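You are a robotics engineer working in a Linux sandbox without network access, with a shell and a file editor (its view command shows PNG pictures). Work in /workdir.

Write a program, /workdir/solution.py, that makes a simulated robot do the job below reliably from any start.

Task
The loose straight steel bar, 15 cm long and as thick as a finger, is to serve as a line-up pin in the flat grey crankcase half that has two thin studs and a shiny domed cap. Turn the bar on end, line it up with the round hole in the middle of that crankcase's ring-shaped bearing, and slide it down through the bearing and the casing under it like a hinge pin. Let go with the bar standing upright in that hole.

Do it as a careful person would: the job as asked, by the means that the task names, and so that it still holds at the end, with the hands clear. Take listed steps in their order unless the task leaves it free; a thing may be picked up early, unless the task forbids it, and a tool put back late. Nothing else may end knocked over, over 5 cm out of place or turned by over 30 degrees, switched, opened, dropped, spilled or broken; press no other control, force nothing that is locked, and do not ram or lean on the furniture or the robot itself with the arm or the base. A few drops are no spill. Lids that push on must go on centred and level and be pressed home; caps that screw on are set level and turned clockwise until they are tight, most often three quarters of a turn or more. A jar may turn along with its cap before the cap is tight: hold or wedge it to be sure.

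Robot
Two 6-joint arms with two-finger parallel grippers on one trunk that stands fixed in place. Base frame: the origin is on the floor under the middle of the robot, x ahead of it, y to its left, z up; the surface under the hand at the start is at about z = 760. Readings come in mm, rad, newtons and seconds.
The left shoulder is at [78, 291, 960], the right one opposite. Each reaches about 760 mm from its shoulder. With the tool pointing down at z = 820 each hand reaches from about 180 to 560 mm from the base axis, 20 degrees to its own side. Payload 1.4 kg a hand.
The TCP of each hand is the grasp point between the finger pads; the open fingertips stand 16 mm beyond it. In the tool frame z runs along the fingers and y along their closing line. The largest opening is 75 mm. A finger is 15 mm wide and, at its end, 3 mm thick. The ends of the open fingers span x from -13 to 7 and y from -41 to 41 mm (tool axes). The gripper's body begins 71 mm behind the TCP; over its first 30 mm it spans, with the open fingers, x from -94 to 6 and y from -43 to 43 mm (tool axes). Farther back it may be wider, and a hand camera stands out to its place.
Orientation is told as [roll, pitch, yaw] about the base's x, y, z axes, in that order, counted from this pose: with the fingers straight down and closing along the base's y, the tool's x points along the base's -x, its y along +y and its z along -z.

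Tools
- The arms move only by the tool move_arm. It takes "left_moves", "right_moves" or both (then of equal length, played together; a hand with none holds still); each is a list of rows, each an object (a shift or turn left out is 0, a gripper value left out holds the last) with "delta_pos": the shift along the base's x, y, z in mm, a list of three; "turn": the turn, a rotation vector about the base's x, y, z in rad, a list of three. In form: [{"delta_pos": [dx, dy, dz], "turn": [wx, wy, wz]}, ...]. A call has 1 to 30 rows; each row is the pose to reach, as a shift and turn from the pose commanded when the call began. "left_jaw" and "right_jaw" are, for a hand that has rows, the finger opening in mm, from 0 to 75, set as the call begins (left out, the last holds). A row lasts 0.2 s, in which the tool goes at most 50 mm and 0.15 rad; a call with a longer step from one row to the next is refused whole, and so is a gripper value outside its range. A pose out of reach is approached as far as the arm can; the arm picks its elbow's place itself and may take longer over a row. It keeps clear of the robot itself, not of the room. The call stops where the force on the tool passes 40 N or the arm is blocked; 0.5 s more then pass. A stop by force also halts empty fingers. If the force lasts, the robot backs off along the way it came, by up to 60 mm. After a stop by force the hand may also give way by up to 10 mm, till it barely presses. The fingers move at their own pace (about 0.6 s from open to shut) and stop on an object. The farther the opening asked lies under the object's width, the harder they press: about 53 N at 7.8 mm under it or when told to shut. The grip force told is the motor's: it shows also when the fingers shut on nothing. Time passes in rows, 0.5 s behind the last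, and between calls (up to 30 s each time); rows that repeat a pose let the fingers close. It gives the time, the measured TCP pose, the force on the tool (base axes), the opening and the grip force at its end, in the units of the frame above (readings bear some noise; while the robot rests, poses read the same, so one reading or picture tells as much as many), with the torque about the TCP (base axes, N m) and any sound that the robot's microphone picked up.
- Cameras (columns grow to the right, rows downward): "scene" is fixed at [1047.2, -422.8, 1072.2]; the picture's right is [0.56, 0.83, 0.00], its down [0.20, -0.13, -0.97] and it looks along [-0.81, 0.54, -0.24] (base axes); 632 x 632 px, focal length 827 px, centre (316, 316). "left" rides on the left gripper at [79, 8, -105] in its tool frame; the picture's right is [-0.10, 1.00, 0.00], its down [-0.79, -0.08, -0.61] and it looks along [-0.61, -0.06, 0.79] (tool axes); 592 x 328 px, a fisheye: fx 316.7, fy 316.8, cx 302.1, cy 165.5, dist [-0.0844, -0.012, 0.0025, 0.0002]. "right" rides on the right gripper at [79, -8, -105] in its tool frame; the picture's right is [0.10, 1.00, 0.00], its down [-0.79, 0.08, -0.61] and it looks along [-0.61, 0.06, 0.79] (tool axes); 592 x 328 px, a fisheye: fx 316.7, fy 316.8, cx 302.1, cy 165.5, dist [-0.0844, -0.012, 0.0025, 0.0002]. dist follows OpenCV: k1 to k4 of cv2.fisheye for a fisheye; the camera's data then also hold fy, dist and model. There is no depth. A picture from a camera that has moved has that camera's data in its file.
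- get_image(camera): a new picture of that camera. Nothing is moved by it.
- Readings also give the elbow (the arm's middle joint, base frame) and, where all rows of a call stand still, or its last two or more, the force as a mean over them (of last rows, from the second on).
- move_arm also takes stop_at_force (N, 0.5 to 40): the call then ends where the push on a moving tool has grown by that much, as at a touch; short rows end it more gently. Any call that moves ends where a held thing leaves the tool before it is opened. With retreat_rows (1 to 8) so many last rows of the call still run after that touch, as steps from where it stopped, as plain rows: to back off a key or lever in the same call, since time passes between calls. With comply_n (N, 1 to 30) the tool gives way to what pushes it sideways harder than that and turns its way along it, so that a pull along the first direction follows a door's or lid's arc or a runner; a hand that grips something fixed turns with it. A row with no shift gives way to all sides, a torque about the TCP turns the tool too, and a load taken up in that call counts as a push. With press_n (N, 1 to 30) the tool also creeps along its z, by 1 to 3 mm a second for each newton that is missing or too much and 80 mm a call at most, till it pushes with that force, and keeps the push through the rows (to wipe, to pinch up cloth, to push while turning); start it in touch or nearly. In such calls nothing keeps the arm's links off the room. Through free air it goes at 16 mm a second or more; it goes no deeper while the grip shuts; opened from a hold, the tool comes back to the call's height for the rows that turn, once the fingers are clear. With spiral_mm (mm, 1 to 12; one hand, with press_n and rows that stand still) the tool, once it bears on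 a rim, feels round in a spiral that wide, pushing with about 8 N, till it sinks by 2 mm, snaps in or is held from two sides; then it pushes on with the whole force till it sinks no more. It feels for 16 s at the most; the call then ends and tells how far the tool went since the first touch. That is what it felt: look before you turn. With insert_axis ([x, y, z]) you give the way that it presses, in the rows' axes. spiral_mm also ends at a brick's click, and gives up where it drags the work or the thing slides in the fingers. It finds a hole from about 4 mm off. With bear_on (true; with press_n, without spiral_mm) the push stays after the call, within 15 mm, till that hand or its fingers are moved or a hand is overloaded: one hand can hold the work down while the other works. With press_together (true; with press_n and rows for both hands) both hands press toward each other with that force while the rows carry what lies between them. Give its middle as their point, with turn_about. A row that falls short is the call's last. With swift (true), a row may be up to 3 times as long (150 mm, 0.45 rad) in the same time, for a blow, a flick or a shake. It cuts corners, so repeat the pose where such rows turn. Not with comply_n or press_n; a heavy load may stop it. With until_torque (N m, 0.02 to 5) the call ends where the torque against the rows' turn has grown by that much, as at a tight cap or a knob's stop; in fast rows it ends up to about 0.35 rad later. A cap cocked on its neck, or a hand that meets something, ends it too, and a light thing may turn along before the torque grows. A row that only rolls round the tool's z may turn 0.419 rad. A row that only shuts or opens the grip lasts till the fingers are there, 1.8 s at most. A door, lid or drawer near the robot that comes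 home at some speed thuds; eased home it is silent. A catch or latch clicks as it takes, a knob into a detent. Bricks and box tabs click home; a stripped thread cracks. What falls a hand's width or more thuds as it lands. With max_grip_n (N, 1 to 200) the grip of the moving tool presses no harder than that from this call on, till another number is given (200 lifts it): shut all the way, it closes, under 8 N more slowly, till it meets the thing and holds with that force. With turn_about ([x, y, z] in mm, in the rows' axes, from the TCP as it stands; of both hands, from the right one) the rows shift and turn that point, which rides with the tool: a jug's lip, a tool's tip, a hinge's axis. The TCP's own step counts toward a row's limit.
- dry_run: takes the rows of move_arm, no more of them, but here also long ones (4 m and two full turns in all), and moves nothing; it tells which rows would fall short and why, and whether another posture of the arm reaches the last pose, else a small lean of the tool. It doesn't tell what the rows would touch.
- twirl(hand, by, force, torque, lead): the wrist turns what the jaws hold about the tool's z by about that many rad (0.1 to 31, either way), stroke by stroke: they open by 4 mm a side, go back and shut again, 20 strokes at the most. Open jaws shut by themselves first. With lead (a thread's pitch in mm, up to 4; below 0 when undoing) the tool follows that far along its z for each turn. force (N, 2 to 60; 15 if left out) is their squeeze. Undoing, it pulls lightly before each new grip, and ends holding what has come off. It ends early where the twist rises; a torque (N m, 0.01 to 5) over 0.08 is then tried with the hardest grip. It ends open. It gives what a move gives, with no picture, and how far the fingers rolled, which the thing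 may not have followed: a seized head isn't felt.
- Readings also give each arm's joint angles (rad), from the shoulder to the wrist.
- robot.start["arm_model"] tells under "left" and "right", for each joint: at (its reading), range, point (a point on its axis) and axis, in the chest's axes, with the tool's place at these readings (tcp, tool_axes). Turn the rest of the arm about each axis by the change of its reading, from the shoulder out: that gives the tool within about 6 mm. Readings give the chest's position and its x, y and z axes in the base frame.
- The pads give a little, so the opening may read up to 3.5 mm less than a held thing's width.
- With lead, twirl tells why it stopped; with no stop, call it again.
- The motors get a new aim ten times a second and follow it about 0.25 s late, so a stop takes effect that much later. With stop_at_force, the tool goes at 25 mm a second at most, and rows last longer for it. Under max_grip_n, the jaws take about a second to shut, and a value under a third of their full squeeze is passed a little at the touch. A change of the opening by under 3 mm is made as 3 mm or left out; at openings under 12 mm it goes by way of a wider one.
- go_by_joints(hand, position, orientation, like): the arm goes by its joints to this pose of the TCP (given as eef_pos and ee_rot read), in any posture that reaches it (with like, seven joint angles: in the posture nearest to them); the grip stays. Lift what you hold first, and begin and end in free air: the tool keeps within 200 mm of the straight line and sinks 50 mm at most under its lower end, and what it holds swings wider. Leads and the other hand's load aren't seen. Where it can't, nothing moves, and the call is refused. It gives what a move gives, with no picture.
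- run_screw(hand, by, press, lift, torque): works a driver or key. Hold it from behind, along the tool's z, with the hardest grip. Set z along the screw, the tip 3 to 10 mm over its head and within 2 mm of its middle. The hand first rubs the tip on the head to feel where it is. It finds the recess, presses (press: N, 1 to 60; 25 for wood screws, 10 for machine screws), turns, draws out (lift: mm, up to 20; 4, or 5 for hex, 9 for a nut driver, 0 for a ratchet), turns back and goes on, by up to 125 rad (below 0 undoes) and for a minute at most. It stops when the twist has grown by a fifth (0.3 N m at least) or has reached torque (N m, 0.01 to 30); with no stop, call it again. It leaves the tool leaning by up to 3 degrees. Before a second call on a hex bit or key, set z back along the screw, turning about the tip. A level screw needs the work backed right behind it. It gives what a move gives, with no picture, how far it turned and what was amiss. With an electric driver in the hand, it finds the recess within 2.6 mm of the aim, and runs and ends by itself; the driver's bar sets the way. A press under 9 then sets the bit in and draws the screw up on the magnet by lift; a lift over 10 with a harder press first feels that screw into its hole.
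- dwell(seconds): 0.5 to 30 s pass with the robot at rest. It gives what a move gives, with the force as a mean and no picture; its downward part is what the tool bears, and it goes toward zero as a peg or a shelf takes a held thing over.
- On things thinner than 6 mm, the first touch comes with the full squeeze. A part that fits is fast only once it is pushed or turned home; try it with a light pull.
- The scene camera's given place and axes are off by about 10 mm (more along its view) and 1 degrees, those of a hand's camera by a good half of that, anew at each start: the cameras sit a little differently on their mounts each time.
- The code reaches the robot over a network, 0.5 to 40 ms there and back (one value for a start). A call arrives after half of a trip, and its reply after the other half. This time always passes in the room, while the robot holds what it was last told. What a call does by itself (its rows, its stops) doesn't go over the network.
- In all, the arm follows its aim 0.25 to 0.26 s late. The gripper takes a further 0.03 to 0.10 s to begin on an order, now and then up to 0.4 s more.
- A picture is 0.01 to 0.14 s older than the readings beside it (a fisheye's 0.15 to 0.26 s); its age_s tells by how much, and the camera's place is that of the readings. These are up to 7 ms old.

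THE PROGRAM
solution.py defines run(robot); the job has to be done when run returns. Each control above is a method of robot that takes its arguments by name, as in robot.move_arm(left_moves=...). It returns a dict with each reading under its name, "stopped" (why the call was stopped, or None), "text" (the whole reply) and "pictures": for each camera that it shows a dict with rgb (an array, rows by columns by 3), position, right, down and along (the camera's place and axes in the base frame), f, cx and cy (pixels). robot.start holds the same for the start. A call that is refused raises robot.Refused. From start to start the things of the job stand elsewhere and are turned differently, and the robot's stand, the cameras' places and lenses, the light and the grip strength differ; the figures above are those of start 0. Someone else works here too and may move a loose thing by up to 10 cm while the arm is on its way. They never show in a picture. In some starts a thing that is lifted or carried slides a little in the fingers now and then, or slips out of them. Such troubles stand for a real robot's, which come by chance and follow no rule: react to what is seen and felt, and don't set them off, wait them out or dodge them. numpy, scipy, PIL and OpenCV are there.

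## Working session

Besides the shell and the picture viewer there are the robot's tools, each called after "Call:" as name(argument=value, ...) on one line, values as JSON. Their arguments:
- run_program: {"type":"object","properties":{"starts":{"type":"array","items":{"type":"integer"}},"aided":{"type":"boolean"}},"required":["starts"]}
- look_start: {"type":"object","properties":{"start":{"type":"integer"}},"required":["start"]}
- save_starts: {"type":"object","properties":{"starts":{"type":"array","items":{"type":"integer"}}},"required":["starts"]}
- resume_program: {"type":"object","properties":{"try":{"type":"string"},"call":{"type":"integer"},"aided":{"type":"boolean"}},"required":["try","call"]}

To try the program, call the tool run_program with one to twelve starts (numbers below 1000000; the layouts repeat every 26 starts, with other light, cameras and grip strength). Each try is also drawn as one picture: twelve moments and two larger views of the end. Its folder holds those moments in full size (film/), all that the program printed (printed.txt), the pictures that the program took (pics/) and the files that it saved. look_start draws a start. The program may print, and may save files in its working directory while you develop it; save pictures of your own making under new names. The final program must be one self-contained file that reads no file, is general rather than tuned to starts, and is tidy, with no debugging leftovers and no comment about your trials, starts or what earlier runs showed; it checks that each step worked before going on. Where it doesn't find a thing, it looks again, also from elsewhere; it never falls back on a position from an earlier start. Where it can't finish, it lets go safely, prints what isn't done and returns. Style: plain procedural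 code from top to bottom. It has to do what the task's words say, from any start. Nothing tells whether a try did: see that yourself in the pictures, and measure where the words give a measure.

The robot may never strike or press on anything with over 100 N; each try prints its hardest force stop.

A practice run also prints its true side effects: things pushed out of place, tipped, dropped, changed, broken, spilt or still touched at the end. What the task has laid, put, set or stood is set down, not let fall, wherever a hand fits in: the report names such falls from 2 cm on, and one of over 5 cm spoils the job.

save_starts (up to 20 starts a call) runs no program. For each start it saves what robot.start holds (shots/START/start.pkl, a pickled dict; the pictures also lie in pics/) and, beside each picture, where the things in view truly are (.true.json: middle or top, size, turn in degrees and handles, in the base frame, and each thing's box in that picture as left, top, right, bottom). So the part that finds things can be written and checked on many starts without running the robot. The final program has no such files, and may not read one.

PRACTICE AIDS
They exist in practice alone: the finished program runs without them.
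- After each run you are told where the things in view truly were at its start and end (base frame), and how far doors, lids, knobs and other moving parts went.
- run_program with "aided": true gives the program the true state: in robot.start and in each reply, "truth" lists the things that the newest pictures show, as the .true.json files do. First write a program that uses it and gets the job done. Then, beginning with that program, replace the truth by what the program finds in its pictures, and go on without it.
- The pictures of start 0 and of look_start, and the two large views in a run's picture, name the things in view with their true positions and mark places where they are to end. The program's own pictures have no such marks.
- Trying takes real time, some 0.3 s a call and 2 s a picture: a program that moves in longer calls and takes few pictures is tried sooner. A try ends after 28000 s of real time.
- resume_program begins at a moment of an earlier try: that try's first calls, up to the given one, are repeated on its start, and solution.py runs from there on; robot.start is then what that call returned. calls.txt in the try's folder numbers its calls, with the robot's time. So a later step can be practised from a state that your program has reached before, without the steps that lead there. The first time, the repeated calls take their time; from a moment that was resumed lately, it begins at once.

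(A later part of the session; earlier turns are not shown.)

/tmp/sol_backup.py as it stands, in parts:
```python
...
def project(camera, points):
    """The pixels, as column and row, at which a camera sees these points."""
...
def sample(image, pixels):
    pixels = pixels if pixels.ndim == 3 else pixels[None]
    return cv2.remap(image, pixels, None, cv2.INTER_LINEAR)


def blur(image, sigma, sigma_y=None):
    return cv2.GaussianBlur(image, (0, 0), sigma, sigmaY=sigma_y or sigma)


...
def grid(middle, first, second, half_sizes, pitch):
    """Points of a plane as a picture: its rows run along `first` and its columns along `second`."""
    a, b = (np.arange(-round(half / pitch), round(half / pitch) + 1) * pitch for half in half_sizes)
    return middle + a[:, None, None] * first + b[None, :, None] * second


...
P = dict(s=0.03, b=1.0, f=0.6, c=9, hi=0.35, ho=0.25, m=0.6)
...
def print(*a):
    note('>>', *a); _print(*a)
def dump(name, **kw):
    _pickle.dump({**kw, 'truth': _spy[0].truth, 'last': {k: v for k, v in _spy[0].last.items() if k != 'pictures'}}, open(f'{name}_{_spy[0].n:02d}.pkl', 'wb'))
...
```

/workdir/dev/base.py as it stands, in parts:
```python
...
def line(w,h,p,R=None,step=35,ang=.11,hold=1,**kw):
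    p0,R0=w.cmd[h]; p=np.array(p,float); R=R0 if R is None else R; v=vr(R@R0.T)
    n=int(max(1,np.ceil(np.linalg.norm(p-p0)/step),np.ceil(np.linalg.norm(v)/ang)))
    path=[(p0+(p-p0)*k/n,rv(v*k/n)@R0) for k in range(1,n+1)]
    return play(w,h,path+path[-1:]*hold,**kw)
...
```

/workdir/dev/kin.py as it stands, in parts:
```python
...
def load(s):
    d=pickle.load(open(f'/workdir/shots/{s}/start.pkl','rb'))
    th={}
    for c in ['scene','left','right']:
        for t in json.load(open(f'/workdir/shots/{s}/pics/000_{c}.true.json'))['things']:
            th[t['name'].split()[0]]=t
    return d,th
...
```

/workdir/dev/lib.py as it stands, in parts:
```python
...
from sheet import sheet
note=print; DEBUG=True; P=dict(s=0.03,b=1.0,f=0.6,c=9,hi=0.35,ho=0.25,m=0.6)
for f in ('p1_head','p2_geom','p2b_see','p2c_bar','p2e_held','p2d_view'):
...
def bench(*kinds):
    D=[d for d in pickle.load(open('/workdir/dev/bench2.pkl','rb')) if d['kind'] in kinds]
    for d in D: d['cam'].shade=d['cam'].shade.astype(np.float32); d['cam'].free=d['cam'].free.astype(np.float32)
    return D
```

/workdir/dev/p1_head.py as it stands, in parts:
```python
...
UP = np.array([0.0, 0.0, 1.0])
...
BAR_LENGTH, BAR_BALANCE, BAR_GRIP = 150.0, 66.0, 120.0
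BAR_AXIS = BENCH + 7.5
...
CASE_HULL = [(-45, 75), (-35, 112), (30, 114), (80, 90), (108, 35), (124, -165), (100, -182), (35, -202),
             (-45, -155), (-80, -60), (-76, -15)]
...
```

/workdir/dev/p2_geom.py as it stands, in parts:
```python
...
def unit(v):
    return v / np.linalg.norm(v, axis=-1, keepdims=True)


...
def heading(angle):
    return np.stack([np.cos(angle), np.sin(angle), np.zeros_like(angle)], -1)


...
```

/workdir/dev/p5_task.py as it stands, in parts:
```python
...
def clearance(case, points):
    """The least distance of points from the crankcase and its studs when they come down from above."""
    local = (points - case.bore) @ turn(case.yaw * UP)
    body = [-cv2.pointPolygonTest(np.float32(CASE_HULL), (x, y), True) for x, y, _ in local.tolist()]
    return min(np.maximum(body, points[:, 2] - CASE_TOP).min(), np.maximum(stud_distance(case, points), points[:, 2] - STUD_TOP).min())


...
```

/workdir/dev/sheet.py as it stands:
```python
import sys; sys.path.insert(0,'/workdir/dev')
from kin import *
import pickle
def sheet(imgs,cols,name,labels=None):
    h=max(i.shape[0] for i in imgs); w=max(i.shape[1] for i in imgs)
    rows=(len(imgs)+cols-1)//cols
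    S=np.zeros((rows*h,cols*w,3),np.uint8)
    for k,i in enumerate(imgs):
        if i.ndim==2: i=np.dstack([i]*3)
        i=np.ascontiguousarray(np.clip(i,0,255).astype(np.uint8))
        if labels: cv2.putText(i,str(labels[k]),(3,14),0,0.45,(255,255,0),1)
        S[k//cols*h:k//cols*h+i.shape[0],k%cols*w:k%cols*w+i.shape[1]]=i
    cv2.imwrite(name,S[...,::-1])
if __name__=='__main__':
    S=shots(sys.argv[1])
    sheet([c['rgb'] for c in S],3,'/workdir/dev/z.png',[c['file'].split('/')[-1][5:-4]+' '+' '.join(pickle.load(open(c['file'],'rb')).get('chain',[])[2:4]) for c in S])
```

View /workdir/dev/z.png

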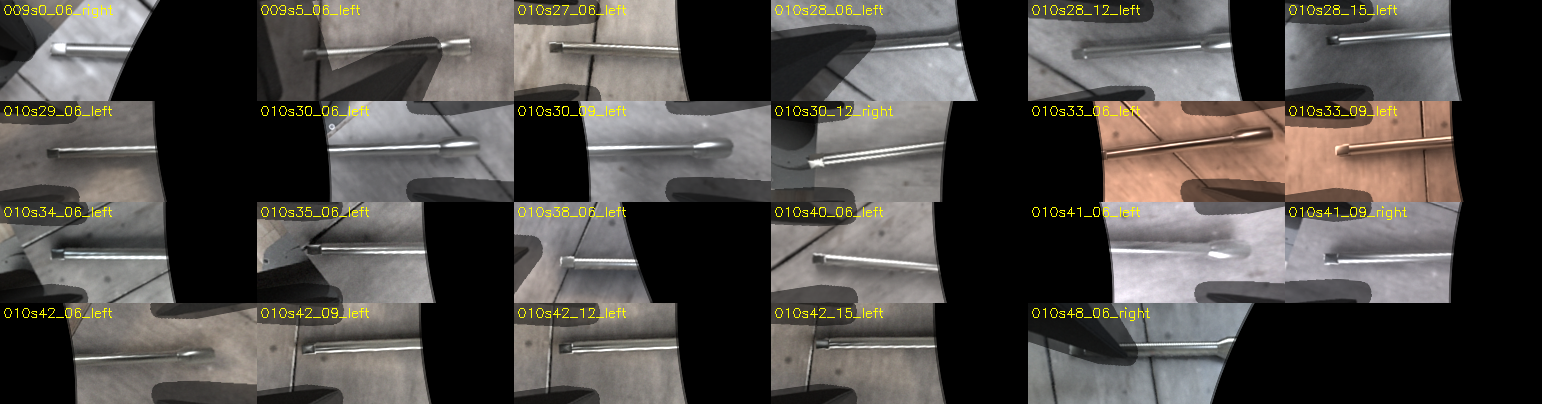

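View /workdir/dev/z2.png

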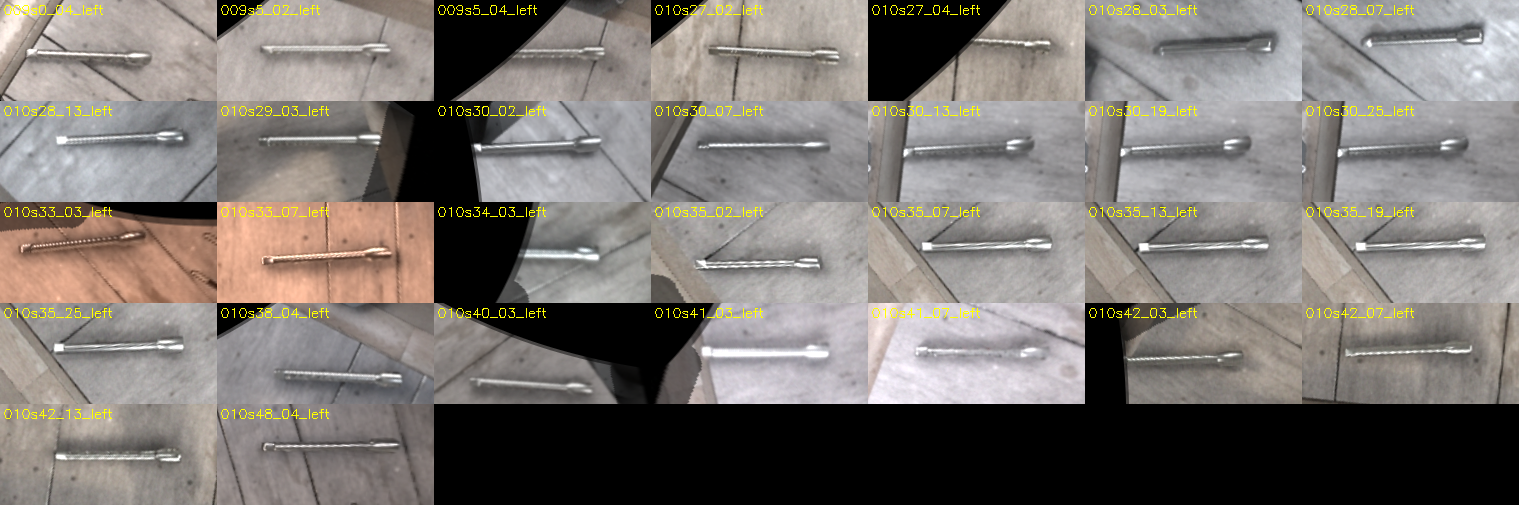

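```bash
cd /workdir/dev; cat > p2c_bar.py <<'E'


# ---------------------------------------------------------------- seeing the bar

def bar_radius(station):
    return np.interp(station, [0, 22, 29, 136, 138, BAR_LENGTH], [9, 9, 6, 6, 5.3, 5.3])


def disc(diameter):
    return cv2.getStructuringElement(cv2.MORPH_ELLIPSE, (round(diameter) | 1,) * 2)


def box(image, length, width, ahead=0, aside=0):
    """At each pixel, the mean over a rectangle that lies so many pixels off it."""
    mean = cv2.blur(image, (round(length) | 1, round(width) | 1))
    return np.roll(mean, (-round(aside), -round(ahead)), (0, 1))


def search_bench(camera, middle, radius, angles, pitch=1.5):
    """Bright streaks on the bench that are as long as the bar, best first, as (score, middle, angle)."""
    middle = middle * [1, 1, 0] + BAR_AXIS * UP
    pixels = project(camera, grid(middle, [0, 1, 0], [1, 0, 0], (radius + 110, radius + 110), pitch))
    seamless = cv2.morphologyEx(blur(sample(camera.shade, pixels), 0.5), cv2.MORPH_CLOSE, disc(P['c'] / pitch))
    shine = np.tanh(cv2.morphologyEx(seamless, cv2.MORPH_TOPHAT, disc(P['o'] / pitch)) / P['s'])
    layers = np.dstack([shine, sample(camera.free, pixels)])
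    centre = (len(layers) - 1) / 2
    found = []
    for angle in angles:
        turned = cv2.warpAffine(layers, cv2.getRotationMatrix2D((centre, centre), np.degrees(angle), 1), layers.shape[:2])
        shine, free = cv2.split(turned)
        free = box(free, 17 / pitch, 12 / pitch)
        beside = np.maximum(*[box(shine, 17 / pitch, 6 / pitch, 0, aside / pitch) for aside in (-P['w'], P['w'])])
        streak = cv2.dilate(box(shine, 17 / pitch, P['n'] / pitch), np.ones((3, 1))) - P['f']*beside
        streak = streak * free + P['hi'] * (1 - free)
        parts = [box(streak, 20 / pitch, 1, ahead / pitch) for ahead in (-52, -17, 17, 52)]
        ends = [box(streak * free, 10 / pitch, 1, ahead / pitch) for ahead in (-100, 100)]
        score = P['m'] * np.min(parts, 0) + (1 - P['m']) * np.mean(parts, 0) - P['b'] * np.maximum(np.max(ends, 0), 0)
        score[box(free, 150 / pitch, 1) < 0.5] = 0
        for row, column in zip(*np.nonzero((score == cv2.dilate(score, np.ones((15, 15)))) & (score > 0.05))):
            offset = pitch * ((column - centre) * heading(angle) + (row - centre) * heading(angle + np.pi / 2))
            if np.linalg.norm(offset) < radius:
                found.append((score[row, column], middle + offset, angle))
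    return sorted(found, key=lambda each: -each[0])
E
cat > t28.py <<'E'
from lib import *
import lib
exec(open('/workdir/dev/p5_task.py').read().split('# ---------------------------------------------------------------- the steps')[0],vars(lib))
P.update(c=7,o=20,s=0.2,w=13,n=4,f=1.0,hi=0.25,m=0.5,b=0.8)
D=bench('search','case'); seen=set(); DD=[]
for d in D:
    key=(d['name'][:6],tuple(d['cam'].position.round(-1)),tuple(d['mid']))
    if key not in seen: DD.append(d); seen.add(key)
def ev(show=False):
    T=[];F=[];imgs=[];lab=[]
    for d in DD:
        cam=d['cam']; case=SimpleNamespace(bore=d['bore'],yaw=0.)
        vis=sample(cam.free,project(cam,d['mid']+np.outer(np.linspace(-75,75,9),heading(d['ang'])))).mean()
        C=search_bench(cam,np.array([410,100,0.]),270,np.radians(np.arange(0,180,4)))
        t=f=0;fc=None
        for s,m,a in C:
            off=m-d['mid']; lat=abs(np.cross(heading(d['ang']),off)[2])
            if np.linalg.norm(off)<100 and lat<50 and abs(np.sin(a-d['ang']))<0.45: t=max(t,s)
            elif s>f and m[0]>d['bore'][0]-430 and lib.clearance(case,m[None])>-1e3 and cv2.pointPolygonTest(np.float32(CASE_HULL),tuple((m-d['bore'])[:2]),True)<-10 and np.linalg.norm((m-cam.position)[:2])<380: f=s;fc=(m,a)
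        if vis>0.95 and np.linalg.norm((d['mid']-cam.position)[:2])<330: T.append((round(t,2),d['name']))
        F.append((round(f,2),d['name']))
        if show and fc:
            px=project(cam,grid(fc[0],heading(fc[1]+np.pi/2),heading(fc[1]),(60,130),1.2)); imgs.append((f,sample(d['rgb'],px)*(0.5+0.5*sample(cam.free,px))[...,None]*1.15,f'{f:.2f} '+d['name']))
    t=np.array([x[0] for x in T]);f=np.array([x[0] for x in F])
    print(len(t),'true',np.sort(t)[:5].round(2).tolist(),np.median(t).round(2),'false',np.sort(f)[-5:].round(2).tolist(),np.median(f).round(2),flush=True)
    if show:
        print(sorted(T)[:4]); imgs.sort(key=lambda x:-x[0]); sheet([i[1] for i in imgs[:14]],7,'z.png',[i[2] for i in imgs[:14]])
if __name__=='__main__':
    base=dict(P)
    for a in sys.argv[1:]:
        P.update(base); P.update(eval('dict(%s)'%a)); t0=time.time(); print(a,end=': '); ev(a==sys.argv[1])
    print((time.time()-t0)/len(DD))
E
python3 t28.py c=7 2>&1 | sed 's/np.float32//g'
```

```text
c=7: 43 true [0.10000000149011612, 0.11999999731779099, 0.11999999731779099, 0.14000000059604645, 0.1599999964237213] 0.61 false [0.46000000834465027, 0.46000000834465027, 0.4699999988079071, 0.6100000143051147, 0.6299999952316284] 0.3
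[((0.1), '010s28_03_left'), ((0.12), '010s28_02_left'), ((0.12), '010s33_02_left'), ((0.14), '010s28_07_left')]
0.6829631554113852
```

View /workdir/dev/z.png

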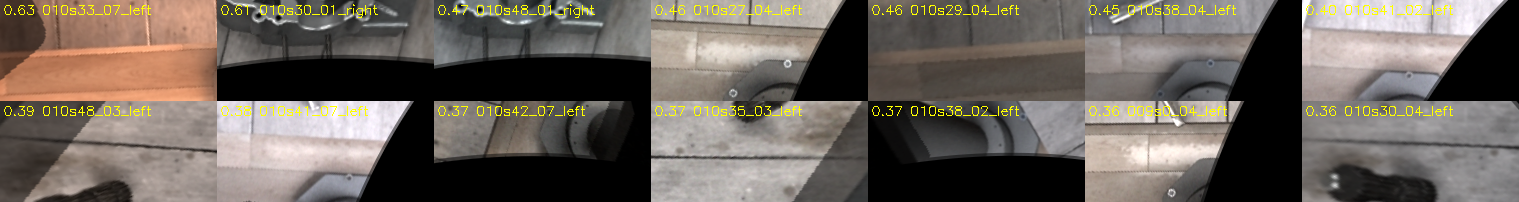

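```bash
cd /workdir/dev; sed -i 's/np.sort(t)\[:5\].round(2).tolist()/(100*np.sort(t)[:6]).astype(int)/; s/np.sort(f)\[-5:\].round(2).tolist()/(100*np.sort(f)[-6:]).astype(int)/; s/np.arange(0,180,4)/np.arange(0,180,5)/' t28.py; (python3 t28.py c=1,o=13,n=3,s=0.25,hi=0.1 c=1,o=13,n=3,s=0.4,hi=0.1 c=1,o=9,n=3,s=0.3,hi=0.1 c=1,o=13,n=3,s=0.4,hi=0.1,f=0.5 > a.txt &  python3 t28.py c=4,o=13,n=3,s=0.25,hi=0.1 c=1,o=20,n=3,s=0.4,hi=0.1 c=1,o=13,n=6,s=0.25,hi=0.1 c=1,o=13,n=3,s=0.4,hi=0.1,m=0.8 > b.txt; wait); cat a.txt b.txt | sed 's/np.float32//g'
```

```text
c=1,o=13,n=3,s=0.25,hi=0.1: 43 true [13 17 31 33 35 36] 0.71 false [27 29 29 48 49 62] 0.18
[((0.13), '010s28_03_left'), ((0.17), '010s28_02_left'), ((0.31), '010s28_10_left'), ((0.33), '010s28_07_left')]
c=1,o=13,n=3,s=0.4,hi=0.1: 43 true [ 9 12 23 24 26 27] 0.61 false [20 21 23 33 34 46] 0.15
c=1,o=9,n=3,s=0.3,hi=0.1: 43 true [11 13 30 31 31 32] 0.67 false [19 19 24 28 40 57] 0.14
c=1,o=13,n=3,s=0.4,hi=0.1,f=0.5: 43 true [10 12 24 25 25 26] 0.62 false [23 23 23 31 35 49] 0.17
0.5240548784668381
c=4,o=13,n=3,s=0.25,hi=0.1: 43 true [ 9 14 20 21 23 24] 0.66 false [24 25 31 41 43 58] 0.18
[((0.09), '010s28_03_left'), ((0.14), '010s28_02_left'), ((0.2), '010s28_07_left'), ((0.21), '010s28_10_left')]
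c=1,o=20,n=3,s=0.4,hi=0.1: 43 true [ 9 14 20 23 26 27] 0.59 false [26 29 30 33 42 45] 0.2
c=1,o=13,n=6,s=0.25,hi=0.1: 43 true [ 8 13 21 22 23 26] 0.54 false [23 26 28 41 43 55] 0.16
c=1,o=13,n=3,s=0.4,hi=0.1,m=0.8: 43 true [ 6  8 21 21 22 23] 0.59 false [18 18 21 32 33 45] 0.12
0.4544902234464078
```

```bash
cd /workdir/dev; python3 - <<'E'
s=open('p2c_bar.py').read()
s=s.replace('''    seamless = cv2.morphologyEx(blur(sample(camera.shade, pixels), 0.5), cv2.MORPH_CLOSE, disc(P['c'] / pitch))
    shine = np.tanh(cv2.morphologyEx(seamless, cv2.MORPH_TOPHAT, disc(P['o'] / pitch)) / P['s'])
''','''    shade = blur(sample(camera.shade, pixels), 0.5)
    shine = cv2.morphologyEx(shade, cv2.MORPH_TOPHAT, disc(P['o'] / pitch))
    gloom = cv2.morphologyEx(cv2.morphologyEx(shade, cv2.MORPH_CLOSE, disc(P['c'] / pitch)), cv2.MORPH_BLACKHAT, disc(P['k'] / pitch))
    shine = np.tanh((shine + P['g'] * gloom) / P['s'])
''')
s+='''

def fit_bar(camera, middle, angle, scales=(0.91, 0.94, 0.97, 1.0, 1.03, 1.06, 1.09)):
    """Fit the bar's sections to a streak; each of them looks the same all along its length."""
    def strip(angle):
        pixels = project(camera, grid(middle, heading(angle), heading(angle + np.pi / 2), (130, 22), 0.5))
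        free = sample(camera.free, pixels)
        slope = np.gradient(blur(sample(camera.shade, pixels), P['bl'], 1.0), 0.5, axis=1)
        return np.tanh(slope / P['t']) * free, free

    angles = angle + np.radians(np.arange(-5, 5.1, 0.5))
    angle = max(angles, key=lambda each: np.sum(strip(each)[0][180:340, 24:-24].sum(0) ** 2))
    sums, counts = (np.cumsum(each, 0) for each in strip(angle))
    places = np.arange(-90, 91) + len(sums) // 2

    def section(first, last):
        first, last = (np.clip(np.round(each).astype(int), 0, len(sums) - 1) for each in (np.minimum(first, last), np.maximum(first, last)))
        count = counts[last] - counts[first]
        return (sums[last] - sums[first]) / (count + 4), count

    fits = []
    for way in (1, -1):
        best = (-np.inf,)
        for scale in scales:
            gain = 0
            for start, stop, width in P['sec']:
                profile, count = section(*(places + way * scale * (BAR_LENGTH - 2 * k) for k in (start, stop)))
                gain = gain + ndimage.uniform_filter1d(profile**2 * count - P['pen'] * count, 2 * width + 1) * width / 1000
            row, column = np.unravel_index(gain[:, 32:-32].argmax(), gain[:, 32:-32].shape)
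            best = max(best, (gain[row, column + 32], way, scale, row, column + 32))
        fits.append(best)
    gain, way, scale, row, column = max(fits)
    shaft, *beyond = (section(*(places[row] + way * scale * (BAR_LENGTH - 2 * k) for k in span))[0][column - 14:column + 15]
                      for span in ((32, 134), (-28, -4), (154, 178)))
    centre = middle + (row - 90) / 2 * heading(angle) + (column - 44) / 2 * heading(angle + np.pi / 2)
    return SimpleNamespace(ends=centre + np.outer([0.5, -0.5], way * heading(angle)) * BAR_LENGTH, gain=gain, scale=scale, margin=gain - min(fits)[0],
                           contrast=np.sqrt(np.mean(shaft**2)), goes_on=max(shaft @ each for each in beyond) / (shaft @ shaft + 1e-6))
'''
open('p2c_bar.py','w').write(s)
s=open('lib.py').read()
s=s.replace("P=dict(s=0.03,b=1.0,f=0.6,c=9,hi=0.35,ho=0.25,m=0.6)","P=eval(open('/workdir/dev/params.txt').read())")
open('lib.py','w').write(s)
open('params.txt','w').write("dict(c=7,k=30,g=0.0,o=11,s=0.25,w=13,n=3,f=1.0,hi=0.1,m=0.5,b=0.8,bl=1.0,t=0.08,pen=0.0,sec=((0,11,21),(11,22,21),(22,29,19),(29,137,15),(137,150,14)))")
E
sed -i '/^P.update(c=7/d' t28.py
cat > t29.py <<'E'
from lib import *
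kind=sys.argv[1]; D=[];seen=set()
for d in bench(kind):
    key=(d['name'][:6],tuple(d['cam'].position.round(-1)),tuple(d['mid']))
    if key in seen: continue
    seen.add(key); cam=d['cam']
    vis=sample(cam.free,project(cam,d['mid']+np.outer(np.linspace(-85,85,9),heading(d['ang'])))).mean()
    if vis<(0.99 if kind!='hover' else 0.5) or np.linalg.norm((d['mid']-cam.position)[:2])>330: continue
    C=search_bench(cam,d['mid'],50,d['ang']+np.radians(np.arange(-16,17,4)))
    if C: d['c']=C[0]; D.append(d)
    else: print('no cand',d['name'])
base=dict(P)
for a in sys.argv[2:]:
    P.update(base); P.update(eval('dict(%s)'%a)); R=[];imgs=[];lab=[]
    for d in D:
        f=fit_bar(d['cam'],*d['c'][1:],**({'scales':(1,)} if kind=='hover' else {})); ok=np.sign((f.ends[0]-f.ends[1])@heading(d['ang']))
        R.append((ok*f.margin/f.gain,f.gain,f.contrast,f.goes_on,f.scale,d['c'][0]))
        ax=unit(f.ends[0]-f.ends[1])*ok
        im=sample(d['rgb'],project(d['cam'],grid(f.ends.mean(0),np.cross(UP,ax),ax,(22,105),0.8))).copy()
        for k in (0,29,137,150):
            x=int(131+ok*(75-k)*f.scale/0.8); cv2.line(im,(x,42),(x,56),(255,0,0) if ok<0 else (0,255,0),1)
        imgs.append(im); lab.append(f'{d["name"][3:9]} {R[-1][0]:.2f}')
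    R=np.array(R); print(a,len(R),'margin',(100*np.sort(R[:,0])[:6]).astype(int),int(100*np.median(R[:,0])),'gain',(100*np.sort(R[:,1])[:3]).astype(int),'contrast',(100*np.sort(R[:,2])[:3]).astype(int),'on',(100*np.sort(R[:,3])[-3:]).astype(int),'streak',(100*np.sort(R[:,5])[:3]).astype(int))
    if a==sys.argv[2]:
        o=np.argsort(R[:,0])[:36]; sheet([imgs[k] for k in o],6,'z.png',[lab[k] for k in o])
E
python3 t29.py close t=0.08 t=0.04 t=0.02 t=0.15 bl=2 bl=2,t=0.03 pen=0.03
```

```text
t=0.08 37 margin [1 1 1 2 2 2] 7 gain [110 117 152] contrast [51 52 57] on [12 13 13] streak [16 25 27]
t=0.04 37 margin [1 1 2 3 4 4] 8 gain [164 201 201] contrast [62 64 67] on [12 13 18] streak [16 25 27]
t=0.02 37 margin [0 0 0 2 2 2] 8 gain [216 226 237] contrast [68 71 71] on [19 24 26] streak [16 25 27]
t=0.15 37 margin [0 0 1 2 2 3] 6 gain [62 73 91] contrast [40 42 47] on [ 8  9 15] streak [16 25 27]
bl=2 37 margin [-3  0  0  1  2  2] 7 gain [ 96 116 145] contrast [51 53 56] on [14 14 14] streak [16 25 27]
bl=2,t=0.03 37 margin [0 0 2 2 2 3] 7 gain [176 230 233] contrast [61 68 70] on [23 25 27] streak [16 25 27]
pen=0.03 37 margin [1 1 1 2 2 3] 8 gain [ 95 103 138] contrast [54 54 57] on [13 13 20] streak [16 25 27]
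```

View /workdir/dev/z.png

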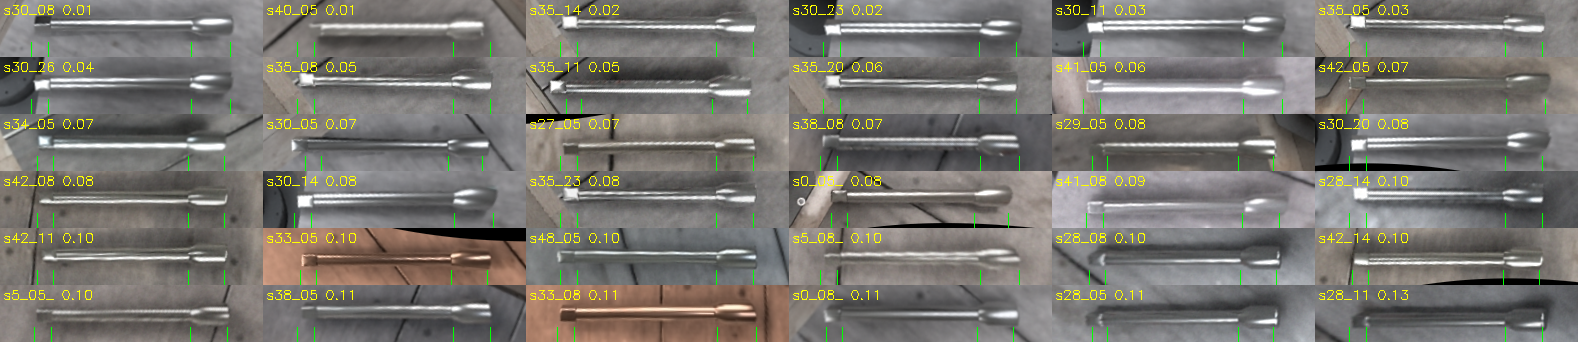

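```bash
cd /workdir/dev; python3 - <<'E'
s=open('p2c_bar.py').read()
s=s.replace('''                gain = gain + ndimage.uniform_filter1d(profile**2 * count - P['pen'] * count, 2 * width + 1) * width / 1000
''','''                weights = np.pad(np.ones(2 * width + 1), P['rw'], constant_values=-P['la']) / 2000
                gain = gain + ndimage.convolve1d((abs(profile)**P['pw'] - P['pen']) * count, weights)
''').replace("32:-32","30:-30").replace("column + 32","column + 30")
open('p2c_bar.py','w').write(s)
s=open('params.txt').read().replace("pen=0.0","pen=0.0,rw=8,la=1.0,pw=2"); open('params.txt','w').write(s)
E
S1='sec=((0,22,20),(22,29,18),(29,137,15),(137,150,14))'; S2='sec=((0,27,20),(27,137,15),(137,150,14))'; S3='sec=((0,11,19),(11,22,19),(22,29,17),(29,137,14),(137,150,13))'
(python3 t29.py close la=1 la=0.5 la=1.5 la=1,t=0.05 la=1,pw=1 la=1,pen=0.05 la=1,rw=12  > a.txt & python3 t29.py close $S1 $S2 $S3 $S1,t=0.05 $S3,t=0.05 $S3,t=0.05,pen=0.05 $S3,t=0.05,pen=0.05,la=1.5 > b.txt; wait); cat a.txt b.txt
```

```text
la=1 37 margin [-1  0  0  1  1  1] 7 gain [ 99 100 102] contrast [54 54 56] on [13 14 19] streak [16 25 27]
la=0.5 37 margin [0 0 0 0 1 2] 7 gain [106 112 129] contrast [51 52 57] on [13 13 14] streak [16 25 27]
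la=1.5 37 margin [-1 -1  0  0  1  2] 8 gain [86 92 93] contrast [53 54 54] on [12 13 19] streak [16 25 27]
la=1,t=0.05 37 margin [-5 -1 -1  0  0  1] 8 gain [116 119 142] contrast [59 61 61] on [12 16 18] streak [16 25 27]
la=1,pw=1 37 margin [-5 -5 -2 -2 -1 -1] 3 gain [146 151 165] contrast [42 50 52] on [ 9 11 12] streak [16 25 27]
la=1,pen=0.05 37 margin [-1  0  0  1  2  2] 8 gain [87 88 90] contrast [54 54 56] on [13 14 19] streak [16 25 27]
la=1,rw=12 37 margin [-1  0  0  0  1  1] 7 gain [91 95 95] contrast [54 54 57] on [13 14 20] streak [16 25 27]
sec=((0,22,20),(22,29,18),(29,137,15),(137,150,14)) 37 margin [1 1 2 2 3 3] 8 gain [ 97 100 101] contrast [51 52 56] on [12 13 14] streak [16 25 27]
sec=((0,27,20),(27,137,15),(137,150,14)) 37 margin [-1 -1  0  0  2  2] 7 gain [95 99 99] contrast [50 52 56] on [10 13 18] streak [16 25 27]
sec=((0,11,19),(11,22,19),(22,29,17),(29,137,14),(137,150,13)) 37 margin [-3 -2  0  1  2  3] 8 gain [92 96 96] contrast [54 54 55] on [13 15 21] streak [16 25 27]
sec=((0,22,20),(22,29,18),(29,137,15),(137,150,14)),t=0.05 37 margin [-6  0  0  1  1  2] 8 gain [111 119 140] contrast [54 59 61] on [16 17 20] streak [16 25 27]
sec=((0,11,19),(11,22,19),(22,29,17),(29,137,14),(137,150,13)),t=0.05 37 margin [-4 -3 -3  0  1  1] 7 gain [111 113 127] contrast [55 61 61] on [15 16 20] streak [16 25 27]
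sec=((0,11,19),(11,22,19),(22,29,17),(29,137,14),(137,150,13)),t=0.05,pen=0.05 37 margin [-4 -3 -3  0  1  2] 8 gain [101 103 116] contrast [58 61 61] on [15 16 23] streak [16 25 27]
sec=((0,11,19),(11,22,19),(22,29,17),(29,137,14),(137,150,13)),t=0.05,pen=0.05,la=1.5 37 margin [-5 -4 -1  1  2  2] 8 gain [ 92 102 102] contrast [56 58 61] on [15 23 24] streak [16 25 27]
```

```bash
cd /workdir/dev; python3 - <<'E'
s=open('p2c_bar.py').read()
s=s.replace('''        slope = np.gradient(blur(sample(camera.shade, pixels), P['bl'], 1.0), 0.5, axis=1)
        return np.tanh(slope / P['t']) * free, free
''','''        along, across = np.gradient(blur(sample(camera.shade, pixels), P['bl'], P['by']), 0.5)
        straight = np.clip(1 - P['co'] * blur(abs(along), 3) / (blur(abs(across), 3) + 1e-4), 0, 1)
        across = across - P['hp'] * blur(across, P['hs'], 0.1)
        return np.tanh(across * straight / P['t']) * free, free
''')
s=s.replace("gain = 0\n","gain = -P['sp'] * (scale - 1) ** 2\n")
open('p2c_bar.py','w').write(s)
s=open('params.txt').read().replace("rw=8,la=1.0","rw=8,la=0.5,by=1.0,co=0,hp=0,hs=6,sp=0").replace("(0,11,21),(11,22,21),(22,29,19)","(0,22,20),(22,29,18)"); open('params.txt','w').write(s)
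E
(python3 t29.py close co=1 co=0 co=1.5 co=1,by=2.5 co=1,by=2.5,t=0.05 hp=1 hp=1,t=0.04  > a.txt & python3 t29.py close co=1,hp=1,t=0.04 co=1,hp=1,t=0.04,by=2.5 co=1,hp=1,t=0.04,hs=3 co=1,hp=1,t=0.025 co=1,hp=1,t=0.04,sp=10 co=1,hp=1,t=0.04,la=0 co=1,hp=1,t=0.04,la=1  > b.txt; wait); cat a.txt b.txt
```

```text
co=1 37 margin [1 2 3 3 3 3] 8 gain [ 90  94 113] contrast [49 50 55] on [6 6 9] streak [16 25 27]
co=0 37 margin [0 2 3 3 3 4] 9 gain [105 109 131] contrast [52 52 56] on [11 13 14] streak [16 25 27]
co=1.5 37 margin [1 2 2 2 3 4] 7 gain [ 81  87 104] contrast [47 48 54] on [ 4  8 19] streak [16 25 27]
co=1,by=2.5 37 margin [0 1 2 2 3 3] 8 gain [ 95  98 119] contrast [50 52 55] on [ 6 10 13] streak [16 25 27]
co=1,by=2.5,t=0.05 37 margin [0 0 0 2 2 4] 8 gain [121 135 147] contrast [56 60 61] on [7 8 8] streak [16 25 27]
hp=1 37 margin [5 5 5 5 5 5] 9 gain [ 84 116 122] contrast [44 53 55] on [12 14 15] streak [16 25 27]
hp=1,t=0.04 37 margin [5 5 5 6 6 6] 10 gain [135 159 177] contrast [56 62 63] on [16 18 20] streak [16 25 27]
co=1,hp=1,t=0.04 37 margin [4 4 5 5 5 5] 9 gain [112 140 154] contrast [53 60 60] on [4 5 9] streak [16 25 27]
co=1,hp=1,t=0.04,by=2.5 37 margin [4 5 5 5 5 6] 9 gain [119 149 162] contrast [54 61 62] on [5 5 8] streak [16 25 27]
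co=1,hp=1,t=0.04,hs=3 37 margin [0 0 4 4 4 4] 9 gain [ 81 128 133] contrast [44 58 60] on [ 4 10 19] streak [16 25 27]
co=1,hp=1,t=0.025 37 margin [2 4 4 5 5 5] 9 gain [142 164 183] contrast [60 63 65] on [ 4  5 10] streak [16 25 27]
co=1,hp=1,t=0.04,sp=10 37 margin [4 5 6 6 6 7] 11 gain [111 139 154] contrast [53 60 60] on [3 3 9] streak [16 25 27]
co=1,hp=1,t=0.04,la=0 37 margin [4 4 5 5 6 6] 9 gain [116 143 173] contrast [53 60 60] on [3 5 9] streak [16 25 27]
co=1,hp=1,t=0.04,la=1 37 margin [3 4 5 5 5 5] 10 gain [107 136 138] contrast [53 60 60] on [4 5 9] streak [16 25 27]
```

```bash
cd /workdir/dev; python3 - <<'E'
s=open('p2c_bar.py').read()
a=s.index("        along, across = np.gradient(blur(sample(camera.shade, pixels), P['bl']"); b=s.index("    angles = angle + np.radians(np.arange(-5")
s=s[:a]+'''        slope = np.gradient(blur(sample(camera.shade, pixels), 1), 0.5, axis=1)
        return np.tanh((slope - blur(slope, 6, 0.1)) / P['t']) * free, free

'''+s[b:]
s=s.replace('''                weights = np.pad(np.ones(2 * width + 1), P['rw'], constant_values=-P['la']) / 2000
                gain = gain + ndimage.convolve1d((abs(profile)**P['pw'] - P['pen']) * count, weights)
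''','''                gain = gain + ndimage.convolve1d((profile**2 - P['pen']) * count, np.ones(2 * width + 1)) / 2000
''')
open('p2c_bar.py','w').write(s)
s=open('params.txt').read().replace("t=0.08","t=0.06").replace("sp=0","sp=10"); open('params.txt','w').write(s)
E
(python3 t29.py close t=0.06 pen=0.04 pen=0.08 > a.txt;  python3 t29.py search t=0.06 pen=0.04 >> a.txt; ) ; cat a.txt; cp z.png z2.png; python3 t29.py hover t=0.06 pen=0.04
```

```text
t=0.06 37 margin [5 6 6 6 7 7] 10 gain [109 137 161] contrast [49 58 59] on [14 15 16] streak [16 25 27]
pen=0.04 37 margin [6 6 7 7 7 8] 11 gain [ 88 117 141] contrast [49 58 59] on [14 15 16] streak [16 25 27]
pen=0.08 37 margin [6 7 8 8 8 8] 12 gain [ 69  97 122] contrast [52 58 59] on [15 16 26] streak [16 25 27]
t=0.06 41 margin [6 6 7 7 8 8] 13 gain [82 89 97] contrast [42 45 46] on [ 8  9 11] streak [10 14 34]
pen=0.04 41 margin [7 8 8 8 9 9] 14 gain [62 70 78] contrast [43 45 46] on [ 8  9 11] streak [10 14 34]
t=0.06 27 margin [-12  -4  -3  -3  -3  -2] 0 gain [125 125 126] contrast [60 63 64] on [ 8  8 10] streak [22 24 27]
pen=0.04 27 margin [-14  -3  -3  -2  -2  -2] 2 gain [110 112 112] contrast [60 63 64] on [ 8  8 10] streak [22 24 27]
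```

View /workdir/dev/z.png

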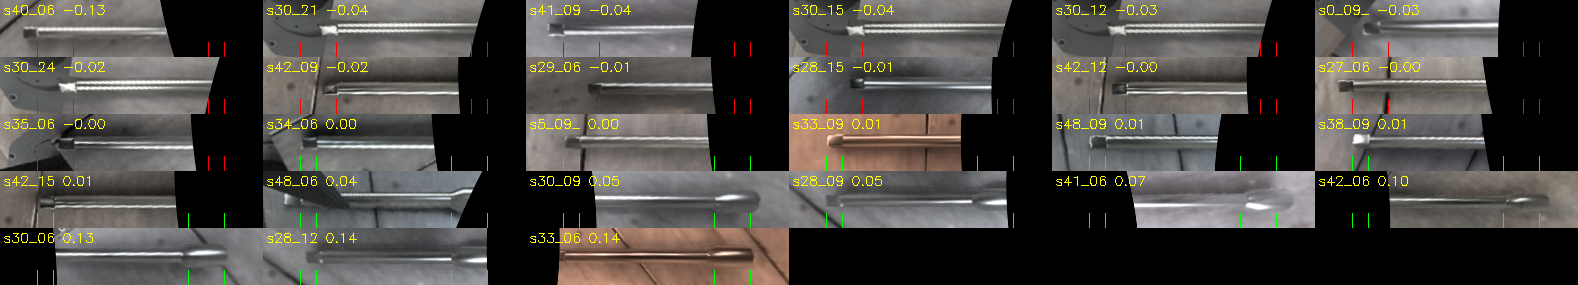

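```bash
cd /workdir/dev; sed -i 's/pen=0.0,/pen=0.06,/' params.txt; cat > t30.py <<'E'
from lib import *
P.update(eval('dict(%s)'%(sys.argv[1] if len(sys.argv)>1 else '')))
D=bench('search','case','close'); seen=set(); R=[]
for d in D:
    key=(d['name'][:6],tuple(d['cam'].position.round(-1)),tuple(d['mid']))
    if key in seen: continue
    seen.add(key); cam=d['cam']
    vis=sample(cam.free,project(cam,d['mid']+np.outer(np.linspace(-80,80,9),heading(d['ang'])))).mean()
    C=search_bench(cam,np.array([410,100,0.]),270,np.radians(np.arange(0,180,5))); kept=[]
    for s,m,a in C:
        if np.linalg.norm((m-cam.position)[:2])>380 or m[0]<d['bore'][0]-440 or cv2.pointPolygonTest(np.float32(CASE_HULL),tuple((m-d['bore'])[:2]),True)>-10: continue
        if any(np.linalg.norm(m-k)<60 for k in kept): continue
        kept.append(m)
        f=fit_bar(cam,m,a); off=f.ends.mean(0)-d['mid']; lat=abs(np.cross(heading(d['ang']),off)[2])
        true=np.linalg.norm(off)<130 and lat<55 and abs(np.sin(a-d['ang']))<0.45
        seenf=sample(cam.free,project(cam,np.linspace(*f.ends,9))).mean()
        ax=unit(f.ends[0]-f.ends[1])
        im=sample(d['rgb'],project(cam,grid(f.ends.mean(0),np.cross(UP,ax),ax,(35,125),1.1))).copy()
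        R.append(dict(true=true,vis=vis,s=s,f=f,name=d['name'],kind=d['kind'],im=im,seen=seenf,rank=len(kept),off=off,ok=ax@heading(d['ang'])>0))
        if len(kept)>=5: break
pickle.dump(R,open('cands.pkl','wb'))
E
python3 t30.py; cat > t31.py <<'E'
from lib import *
R=pickle.load(open('cands.pkl','rb'))
def q(r): f=r['f']; return f.gain*(1-1.5*max(f.goes_on,0))
def row(r): f=r['f']; return f"{r['name']:18s} {r['kind']:6s} q {q(r):.2f} streak {r['s']:.2f} gain {f.gain:.2f} con {f.contrast:.2f} on {f.goes_on:.2f} mar {f.margin/f.gain:.2f} seen {r['seen']:.2f} rank {r['rank']} ok {r['ok']}"
T=sorted([r for r in R if r['true'] and r['vis']>0.99 and np.linalg.norm(r['off'])<60],key=q); F=sorted([r for r in R if not r['true']],key=lambda r:-q(r))
print(len(T),len(F)); [print(row(r)) for r in T[:7]]; print(); [print(row(r)) for r in F[:12]]
sheet([r['im'] for r in T[:7]+F[:21]],7,'z.png',[f'{q(r):.2f} '+r['name'][3:] for r in T[:7]+F[:21]])
print('ranks',np.bincount([r['rank'] for r in T]))
E
python3 t31.py
```

```text
185 294
009s0_02_left      search q -0.53 streak 0.12 gain 0.27 con 0.26 on 1.95 mar 0.79 seen 1.00 rank 5 ok False
010s42_07_left     search q -0.30 streak 0.19 gain 0.78 con 0.55 on 0.92 mar 0.14 seen 1.00 rank 2 ok True
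010s35_04_left     search q -0.27 streak 0.22 gain 0.49 con 0.28 on 1.04 mar 0.01 seen 1.00 rank 2 ok False
010s30_02_left     search q -0.24 streak 0.17 gain 1.07 con 0.61 on 0.82 mar 0.11 seen 1.00 rank 3 ok True
010s33_02_left     search q -0.21 streak 0.15 gain 0.32 con 0.32 on 1.09 mar 0.59 seen 1.00 rank 3 ok False
010s33_04_left     search q -0.16 streak 0.17 gain 1.58 con 0.75 on 0.74 mar 0.10 seen 1.00 rank 3 ok False
009s0_04_left      search q -0.15 streak 0.19 gain 1.12 con 0.64 on 0.76 mar 0.15 seen 1.00 rank 2 ok False

010s48_02_left     search q 1.48 streak 0.11 gain 1.81 con 0.69 on 0.12 mar 0.01 seen 1.00 rank 4 ok False
010s33_03_left     search q 1.35 streak 0.12 gain 1.35 con 0.60 on -0.21 mar 0.01 seen 1.00 rank 4 ok True
010s42_03_left     search q 1.17 streak 0.10 gain 1.17 con 0.58 on -0.10 mar 0.06 seen 1.00 rank 5 ok True
010s33_05_left     close  q 1.15 streak 0.12 gain 1.22 con 0.61 on 0.04 mar 0.14 seen 1.00 rank 5 ok False
010s30_03_left     search q 1.11 streak 0.11 gain 1.37 con 0.61 on 0.12 mar 0.03 seen 1.00 rank 5 ok True
010s29_03_left     search q 1.05 streak 0.11 gain 1.16 con 0.57 on 0.06 mar 0.03 seen 1.00 rank 4 ok False
010s42_13_left     search q 1.02 streak 0.10 gain 1.02 con 0.57 on -0.19 mar 0.03 seen 0.82 rank 5 ok False
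010s28_14_left     close  q 1.02 streak 0.27 gain 1.02 con 0.58 on 0.00 mar 0.03 seen 0.67 rank 3 ok True
010s28_14_left     close  q 1.01 streak 0.40 gain 1.65 con 0.78 on 0.26 mar 0.09 seen 0.81 rank 2 ok True
010s48_07_right    search q 0.97 streak 0.11 gain 0.97 con 0.50 on -0.17 mar 0.01 seen 1.00 rank 5 ok False
010s28_10_left     search q 0.94 streak 0.13 gain 1.64 con 0.68 on 0.29 mar 0.00 seen 0.89 rank 4 ok False
010s27_04_left     search q 0.92 streak 0.16 gain 0.92 con 0.51 on 0.00 mar 0.07 seen 0.89 rank 3 ok True
ranks [ 0 79 48 35 15  8]
```

View /workdir/dev/z.png

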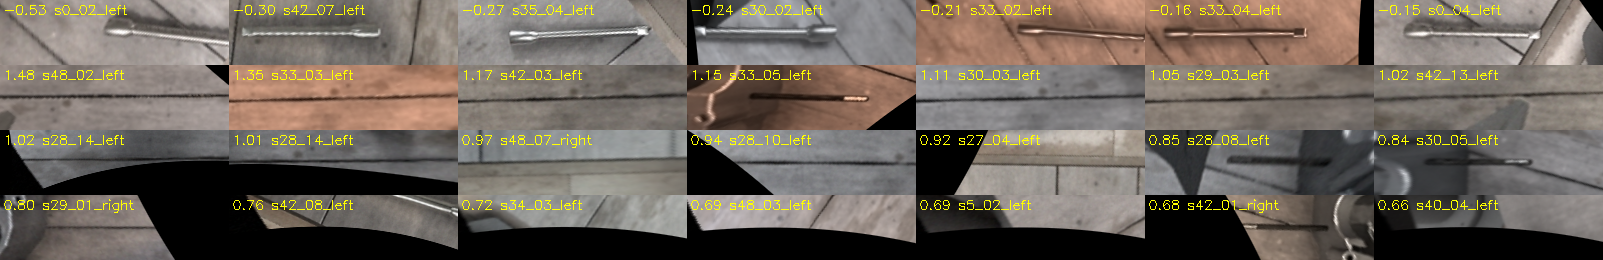

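```bash
cd /workdir/dev; python3 - <<'E'
s=open('p2c_bar.py').read()
a=s.index("    shaft, *beyond = (section"); 
s=s[:a]+'''    shaft, head, *beyond = (section(*(places[row] + way * scale * (BAR_LENGTH - 2 * k) for k in span))[0][column - 18:column + 19]
                      for span in ((32, 134), (2, 20), (-28, -6), (156, 178)))
    centre = middle + (row - 90) / 2 * heading(angle) + (column - 44) / 2 * heading(angle + np.pi / 2)
    ends = centre + np.outer([0.5, -0.5], way * heading(angle)) * BAR_LENGTH
    rms = lambda v: np.sqrt(np.mean(v**2))
    raw = sample(camera.shade, project(camera, grid(centre - 8 * way * heading(angle), heading(angle), heading(angle + np.pi / 2), (48, 22), 0.5))).mean(0)
    closed = ndimage.grey_closing(raw, 13)
    bulk = np.mean(abs(closed - np.linspace(closed[:8].mean(), closed[-8:].mean(), len(raw)))[24:-24])
    ridge = (raw - ndimage.grey_opening(raw, 25))[30:-30].max()
    return SimpleNamespace(ends=ends, gain=gain, scale=scale, margin=gain - min(fits)[0], bulk=bulk, ridge=ridge,
                           contrast=rms(shaft), head=rms(head), differs=rms(head - shaft), goes_on=max(map(rms, beyond)), both=min(map(rms, beyond)))
'''
open('p2c_bar.py','w').write(s)
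s=open('t30.py').read()
s=s.replace("if any(np.linalg.norm(m-k)<60 for k in kept): continue\n        kept.append(m)\n        f=fit_bar(cam,m,a);","if any(np.linalg.norm(m-k,axis=1).min()<35 for k in kept): continue\n        f=fit_bar(cam,m,a); kept.append(np.linspace(*f.ends,9)); ").replace("np.linspace(*f.ends,9))).mean()","f.ends.mean(0)+np.outer(np.linspace(-0.56,0.56,15),f.ends[0]-f.ends[1]))).mean()").replace(";  off",";off").replace("len(kept)>=5","len(kept)>=7")
open('t30.py','w').write(s)
E
python3 t30.py g=0.5; cat > t31.py <<'E'
from lib import *
R=pickle.load(open('cands.pkl','rb'))
for r in R: r.update(vars(r['f'])); r['mar']=r['margin']/max(r['gain'],0.1)
T=[];seen=set()
for r in R:
    if r['true'] and r['vis']>0.99 and r['name'] not in seen: T.append(r); seen.add(r['name'])
F=[r for r in R if not r['true'] and r['seen']>0.95]
print(len(T),len(F),'ranks',np.bincount([r['rank'] for r in T]),'wrong way',[r['name'] for r in T if not r['ok']])
np.set_printoptions(precision=2)
for k in 's gain mar margin bulk ridge contrast head differs goes_on both'.split():
    print(f'{k:9s}','T',np.percentile([r[k] for r in T],[0,3,10,50,90,100]),'F',np.percentile([r[k] for r in F],[0,10,50,90,97,100]))
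def q(r): return eval(sys.argv[1],vars(np),r)
def row(r): return f"{r['name']:18s} {r['kind']:6s} q {q(r):.2f} "+' '.join(f'{k} {r[k]:.2f}' for k in 's gain mar bulk ridge contrast head differs goes_on both'.split())
T.sort(key=q); F.sort(key=lambda r:-q(r))
[print(row(r)) for r in T[:5]]; print(); [print(row(r)) for r in F[:7]]
sheet([r['im'] for r in T[:7]+F[:14]],7,'z.png',[f'{q(r):.2f} '+r['name'][3:] for r in T[:7]+F[:14]])
E
python3 t31.py 'minimum(minimum(gain/0.6,mar/0.06),ridge/0.15)'
```

```text
81 278 ranks [ 0 66 12  2  1] wrong way ['009s0_05_left', '010s42_10_left']
s         T [0.16 0.21 0.25 0.35 0.46 0.54] F [0.09 0.12 0.16 0.3  0.4  0.54]
gain      T [0.47 0.73 1.12 1.76 2.25 2.61] F [-0.27  0.05  0.83  1.84  2.05  2.4 ]
mar       T [0.04 0.06 0.08 0.14 0.19 0.28] F [0.   0.   0.02 0.36 1.05 1.55]
margin    T [0.02 0.07 0.13 0.25 0.35 0.48] F [0.   0.   0.02 0.08 0.13 0.21]
bulk      T [0.12 0.13 0.15 0.2  0.28 1.97] F [0.01 0.04 0.07 0.28 0.71 1.77]
ridge     T [0.03 0.24 0.34 0.68 0.83 1.01] F [0.   0.   0.02 0.07 0.11 0.31]
contrast  T [0.35 0.44 0.53 0.62 0.71 0.77] F [0.04 0.16 0.48 0.63 0.67 0.72]
head      T [0.17 0.46 0.53 0.66 0.74 0.79] F [0.04 0.23 0.47 0.61 0.65 0.7 ]
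differs   T [0.37 0.47 0.61 0.84 1.02 1.23] F [0.07 0.15 0.3  0.6  0.71 0.87]
goes_on   T [0.03 0.05 0.05 0.09 0.22 0.54] F [0.03 0.14 0.35 0.55 0.59 0.63]
both      T [0.   0.02 0.03 0.05 0.08 0.21] F [0.   0.   0.14 0.4  0.52 0.59]
010s28_03_left     search q 0.18 s 0.45 gain 0.80 mar 0.16 bulk 0.35 ridge 0.03 contrast 0.50 head 0.48 differs 0.62 goes_on 0.10 both 0.04
010s42_10_left     search q 0.64 s 0.23 gain 0.47 mar 0.04 bulk 0.12 ridge 0.51 contrast 0.35 head 0.56 differs 0.70 goes_on 0.44 both 0.09
010s28_02_left     search q 0.88 s 0.44 gain 0.68 mar 0.28 bulk 0.24 ridge 0.13 contrast 0.43 head 0.53 differs 0.68 goes_on 0.10 both 0.05
010s41_07_left     search q 0.89 s 0.25 gain 0.54 mar 0.17 bulk 0.20 ridge 0.25 contrast 0.39 head 0.45 differs 0.74 goes_on 0.13 both 0.05
009s0_05_left      close  q 0.91 s 0.28 gain 1.02 mar 0.05 bulk 0.20 ridge 0.68 contrast 0.55 head 0.17 differs 0.58 goes_on 0.50 both 0.21

010s30_08_left     close  q 0.92 s 0.10 gain 0.56 mar 0.36 bulk 0.70 ridge 0.14 contrast 0.37 head 0.54 differs 0.79 goes_on 0.60 both 0.10
010s35_05_left     close  q 0.82 s 0.12 gain 0.50 mar 0.11 bulk 0.63 ridge 0.12 contrast 0.33 head 0.51 differs 0.59 goes_on 0.23 both 0.10
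010s42_14_left     close  q 0.72 s 0.28 gain 0.83 mar 0.04 bulk 0.15 ridge 0.11 contrast 0.54 head 0.31 differs 0.56 goes_on 0.14 both 0.14
010s34_05_left     close  q 0.64 s 0.16 gain 0.39 mar 0.11 bulk 0.01 ridge 0.13 contrast 0.41 head 0.24 differs 0.45 goes_on 0.18 both 0.03
010s42_08_left     close  q 0.52 s 0.29 gain 0.67 mar 0.03 bulk 0.08 ridge 0.12 contrast 0.49 head 0.31 differs 0.47 goes_on 0.17 both 0.08
010s42_05_left     close  q 0.50 s 0.14 gain 0.30 mar 0.43 bulk 0.04 ridge 0.10 contrast 0.25 head 0.59 differs 0.66 goes_on 0.14 both 0.06
010s35_08_left     close  q 0.50 s 0.13 gain 0.88 mar 0.05 bulk 0.10 ridge 0.07 contrast 0.48 head 0.42 differs 0.29 goes_on 0.37 both 0.29
```

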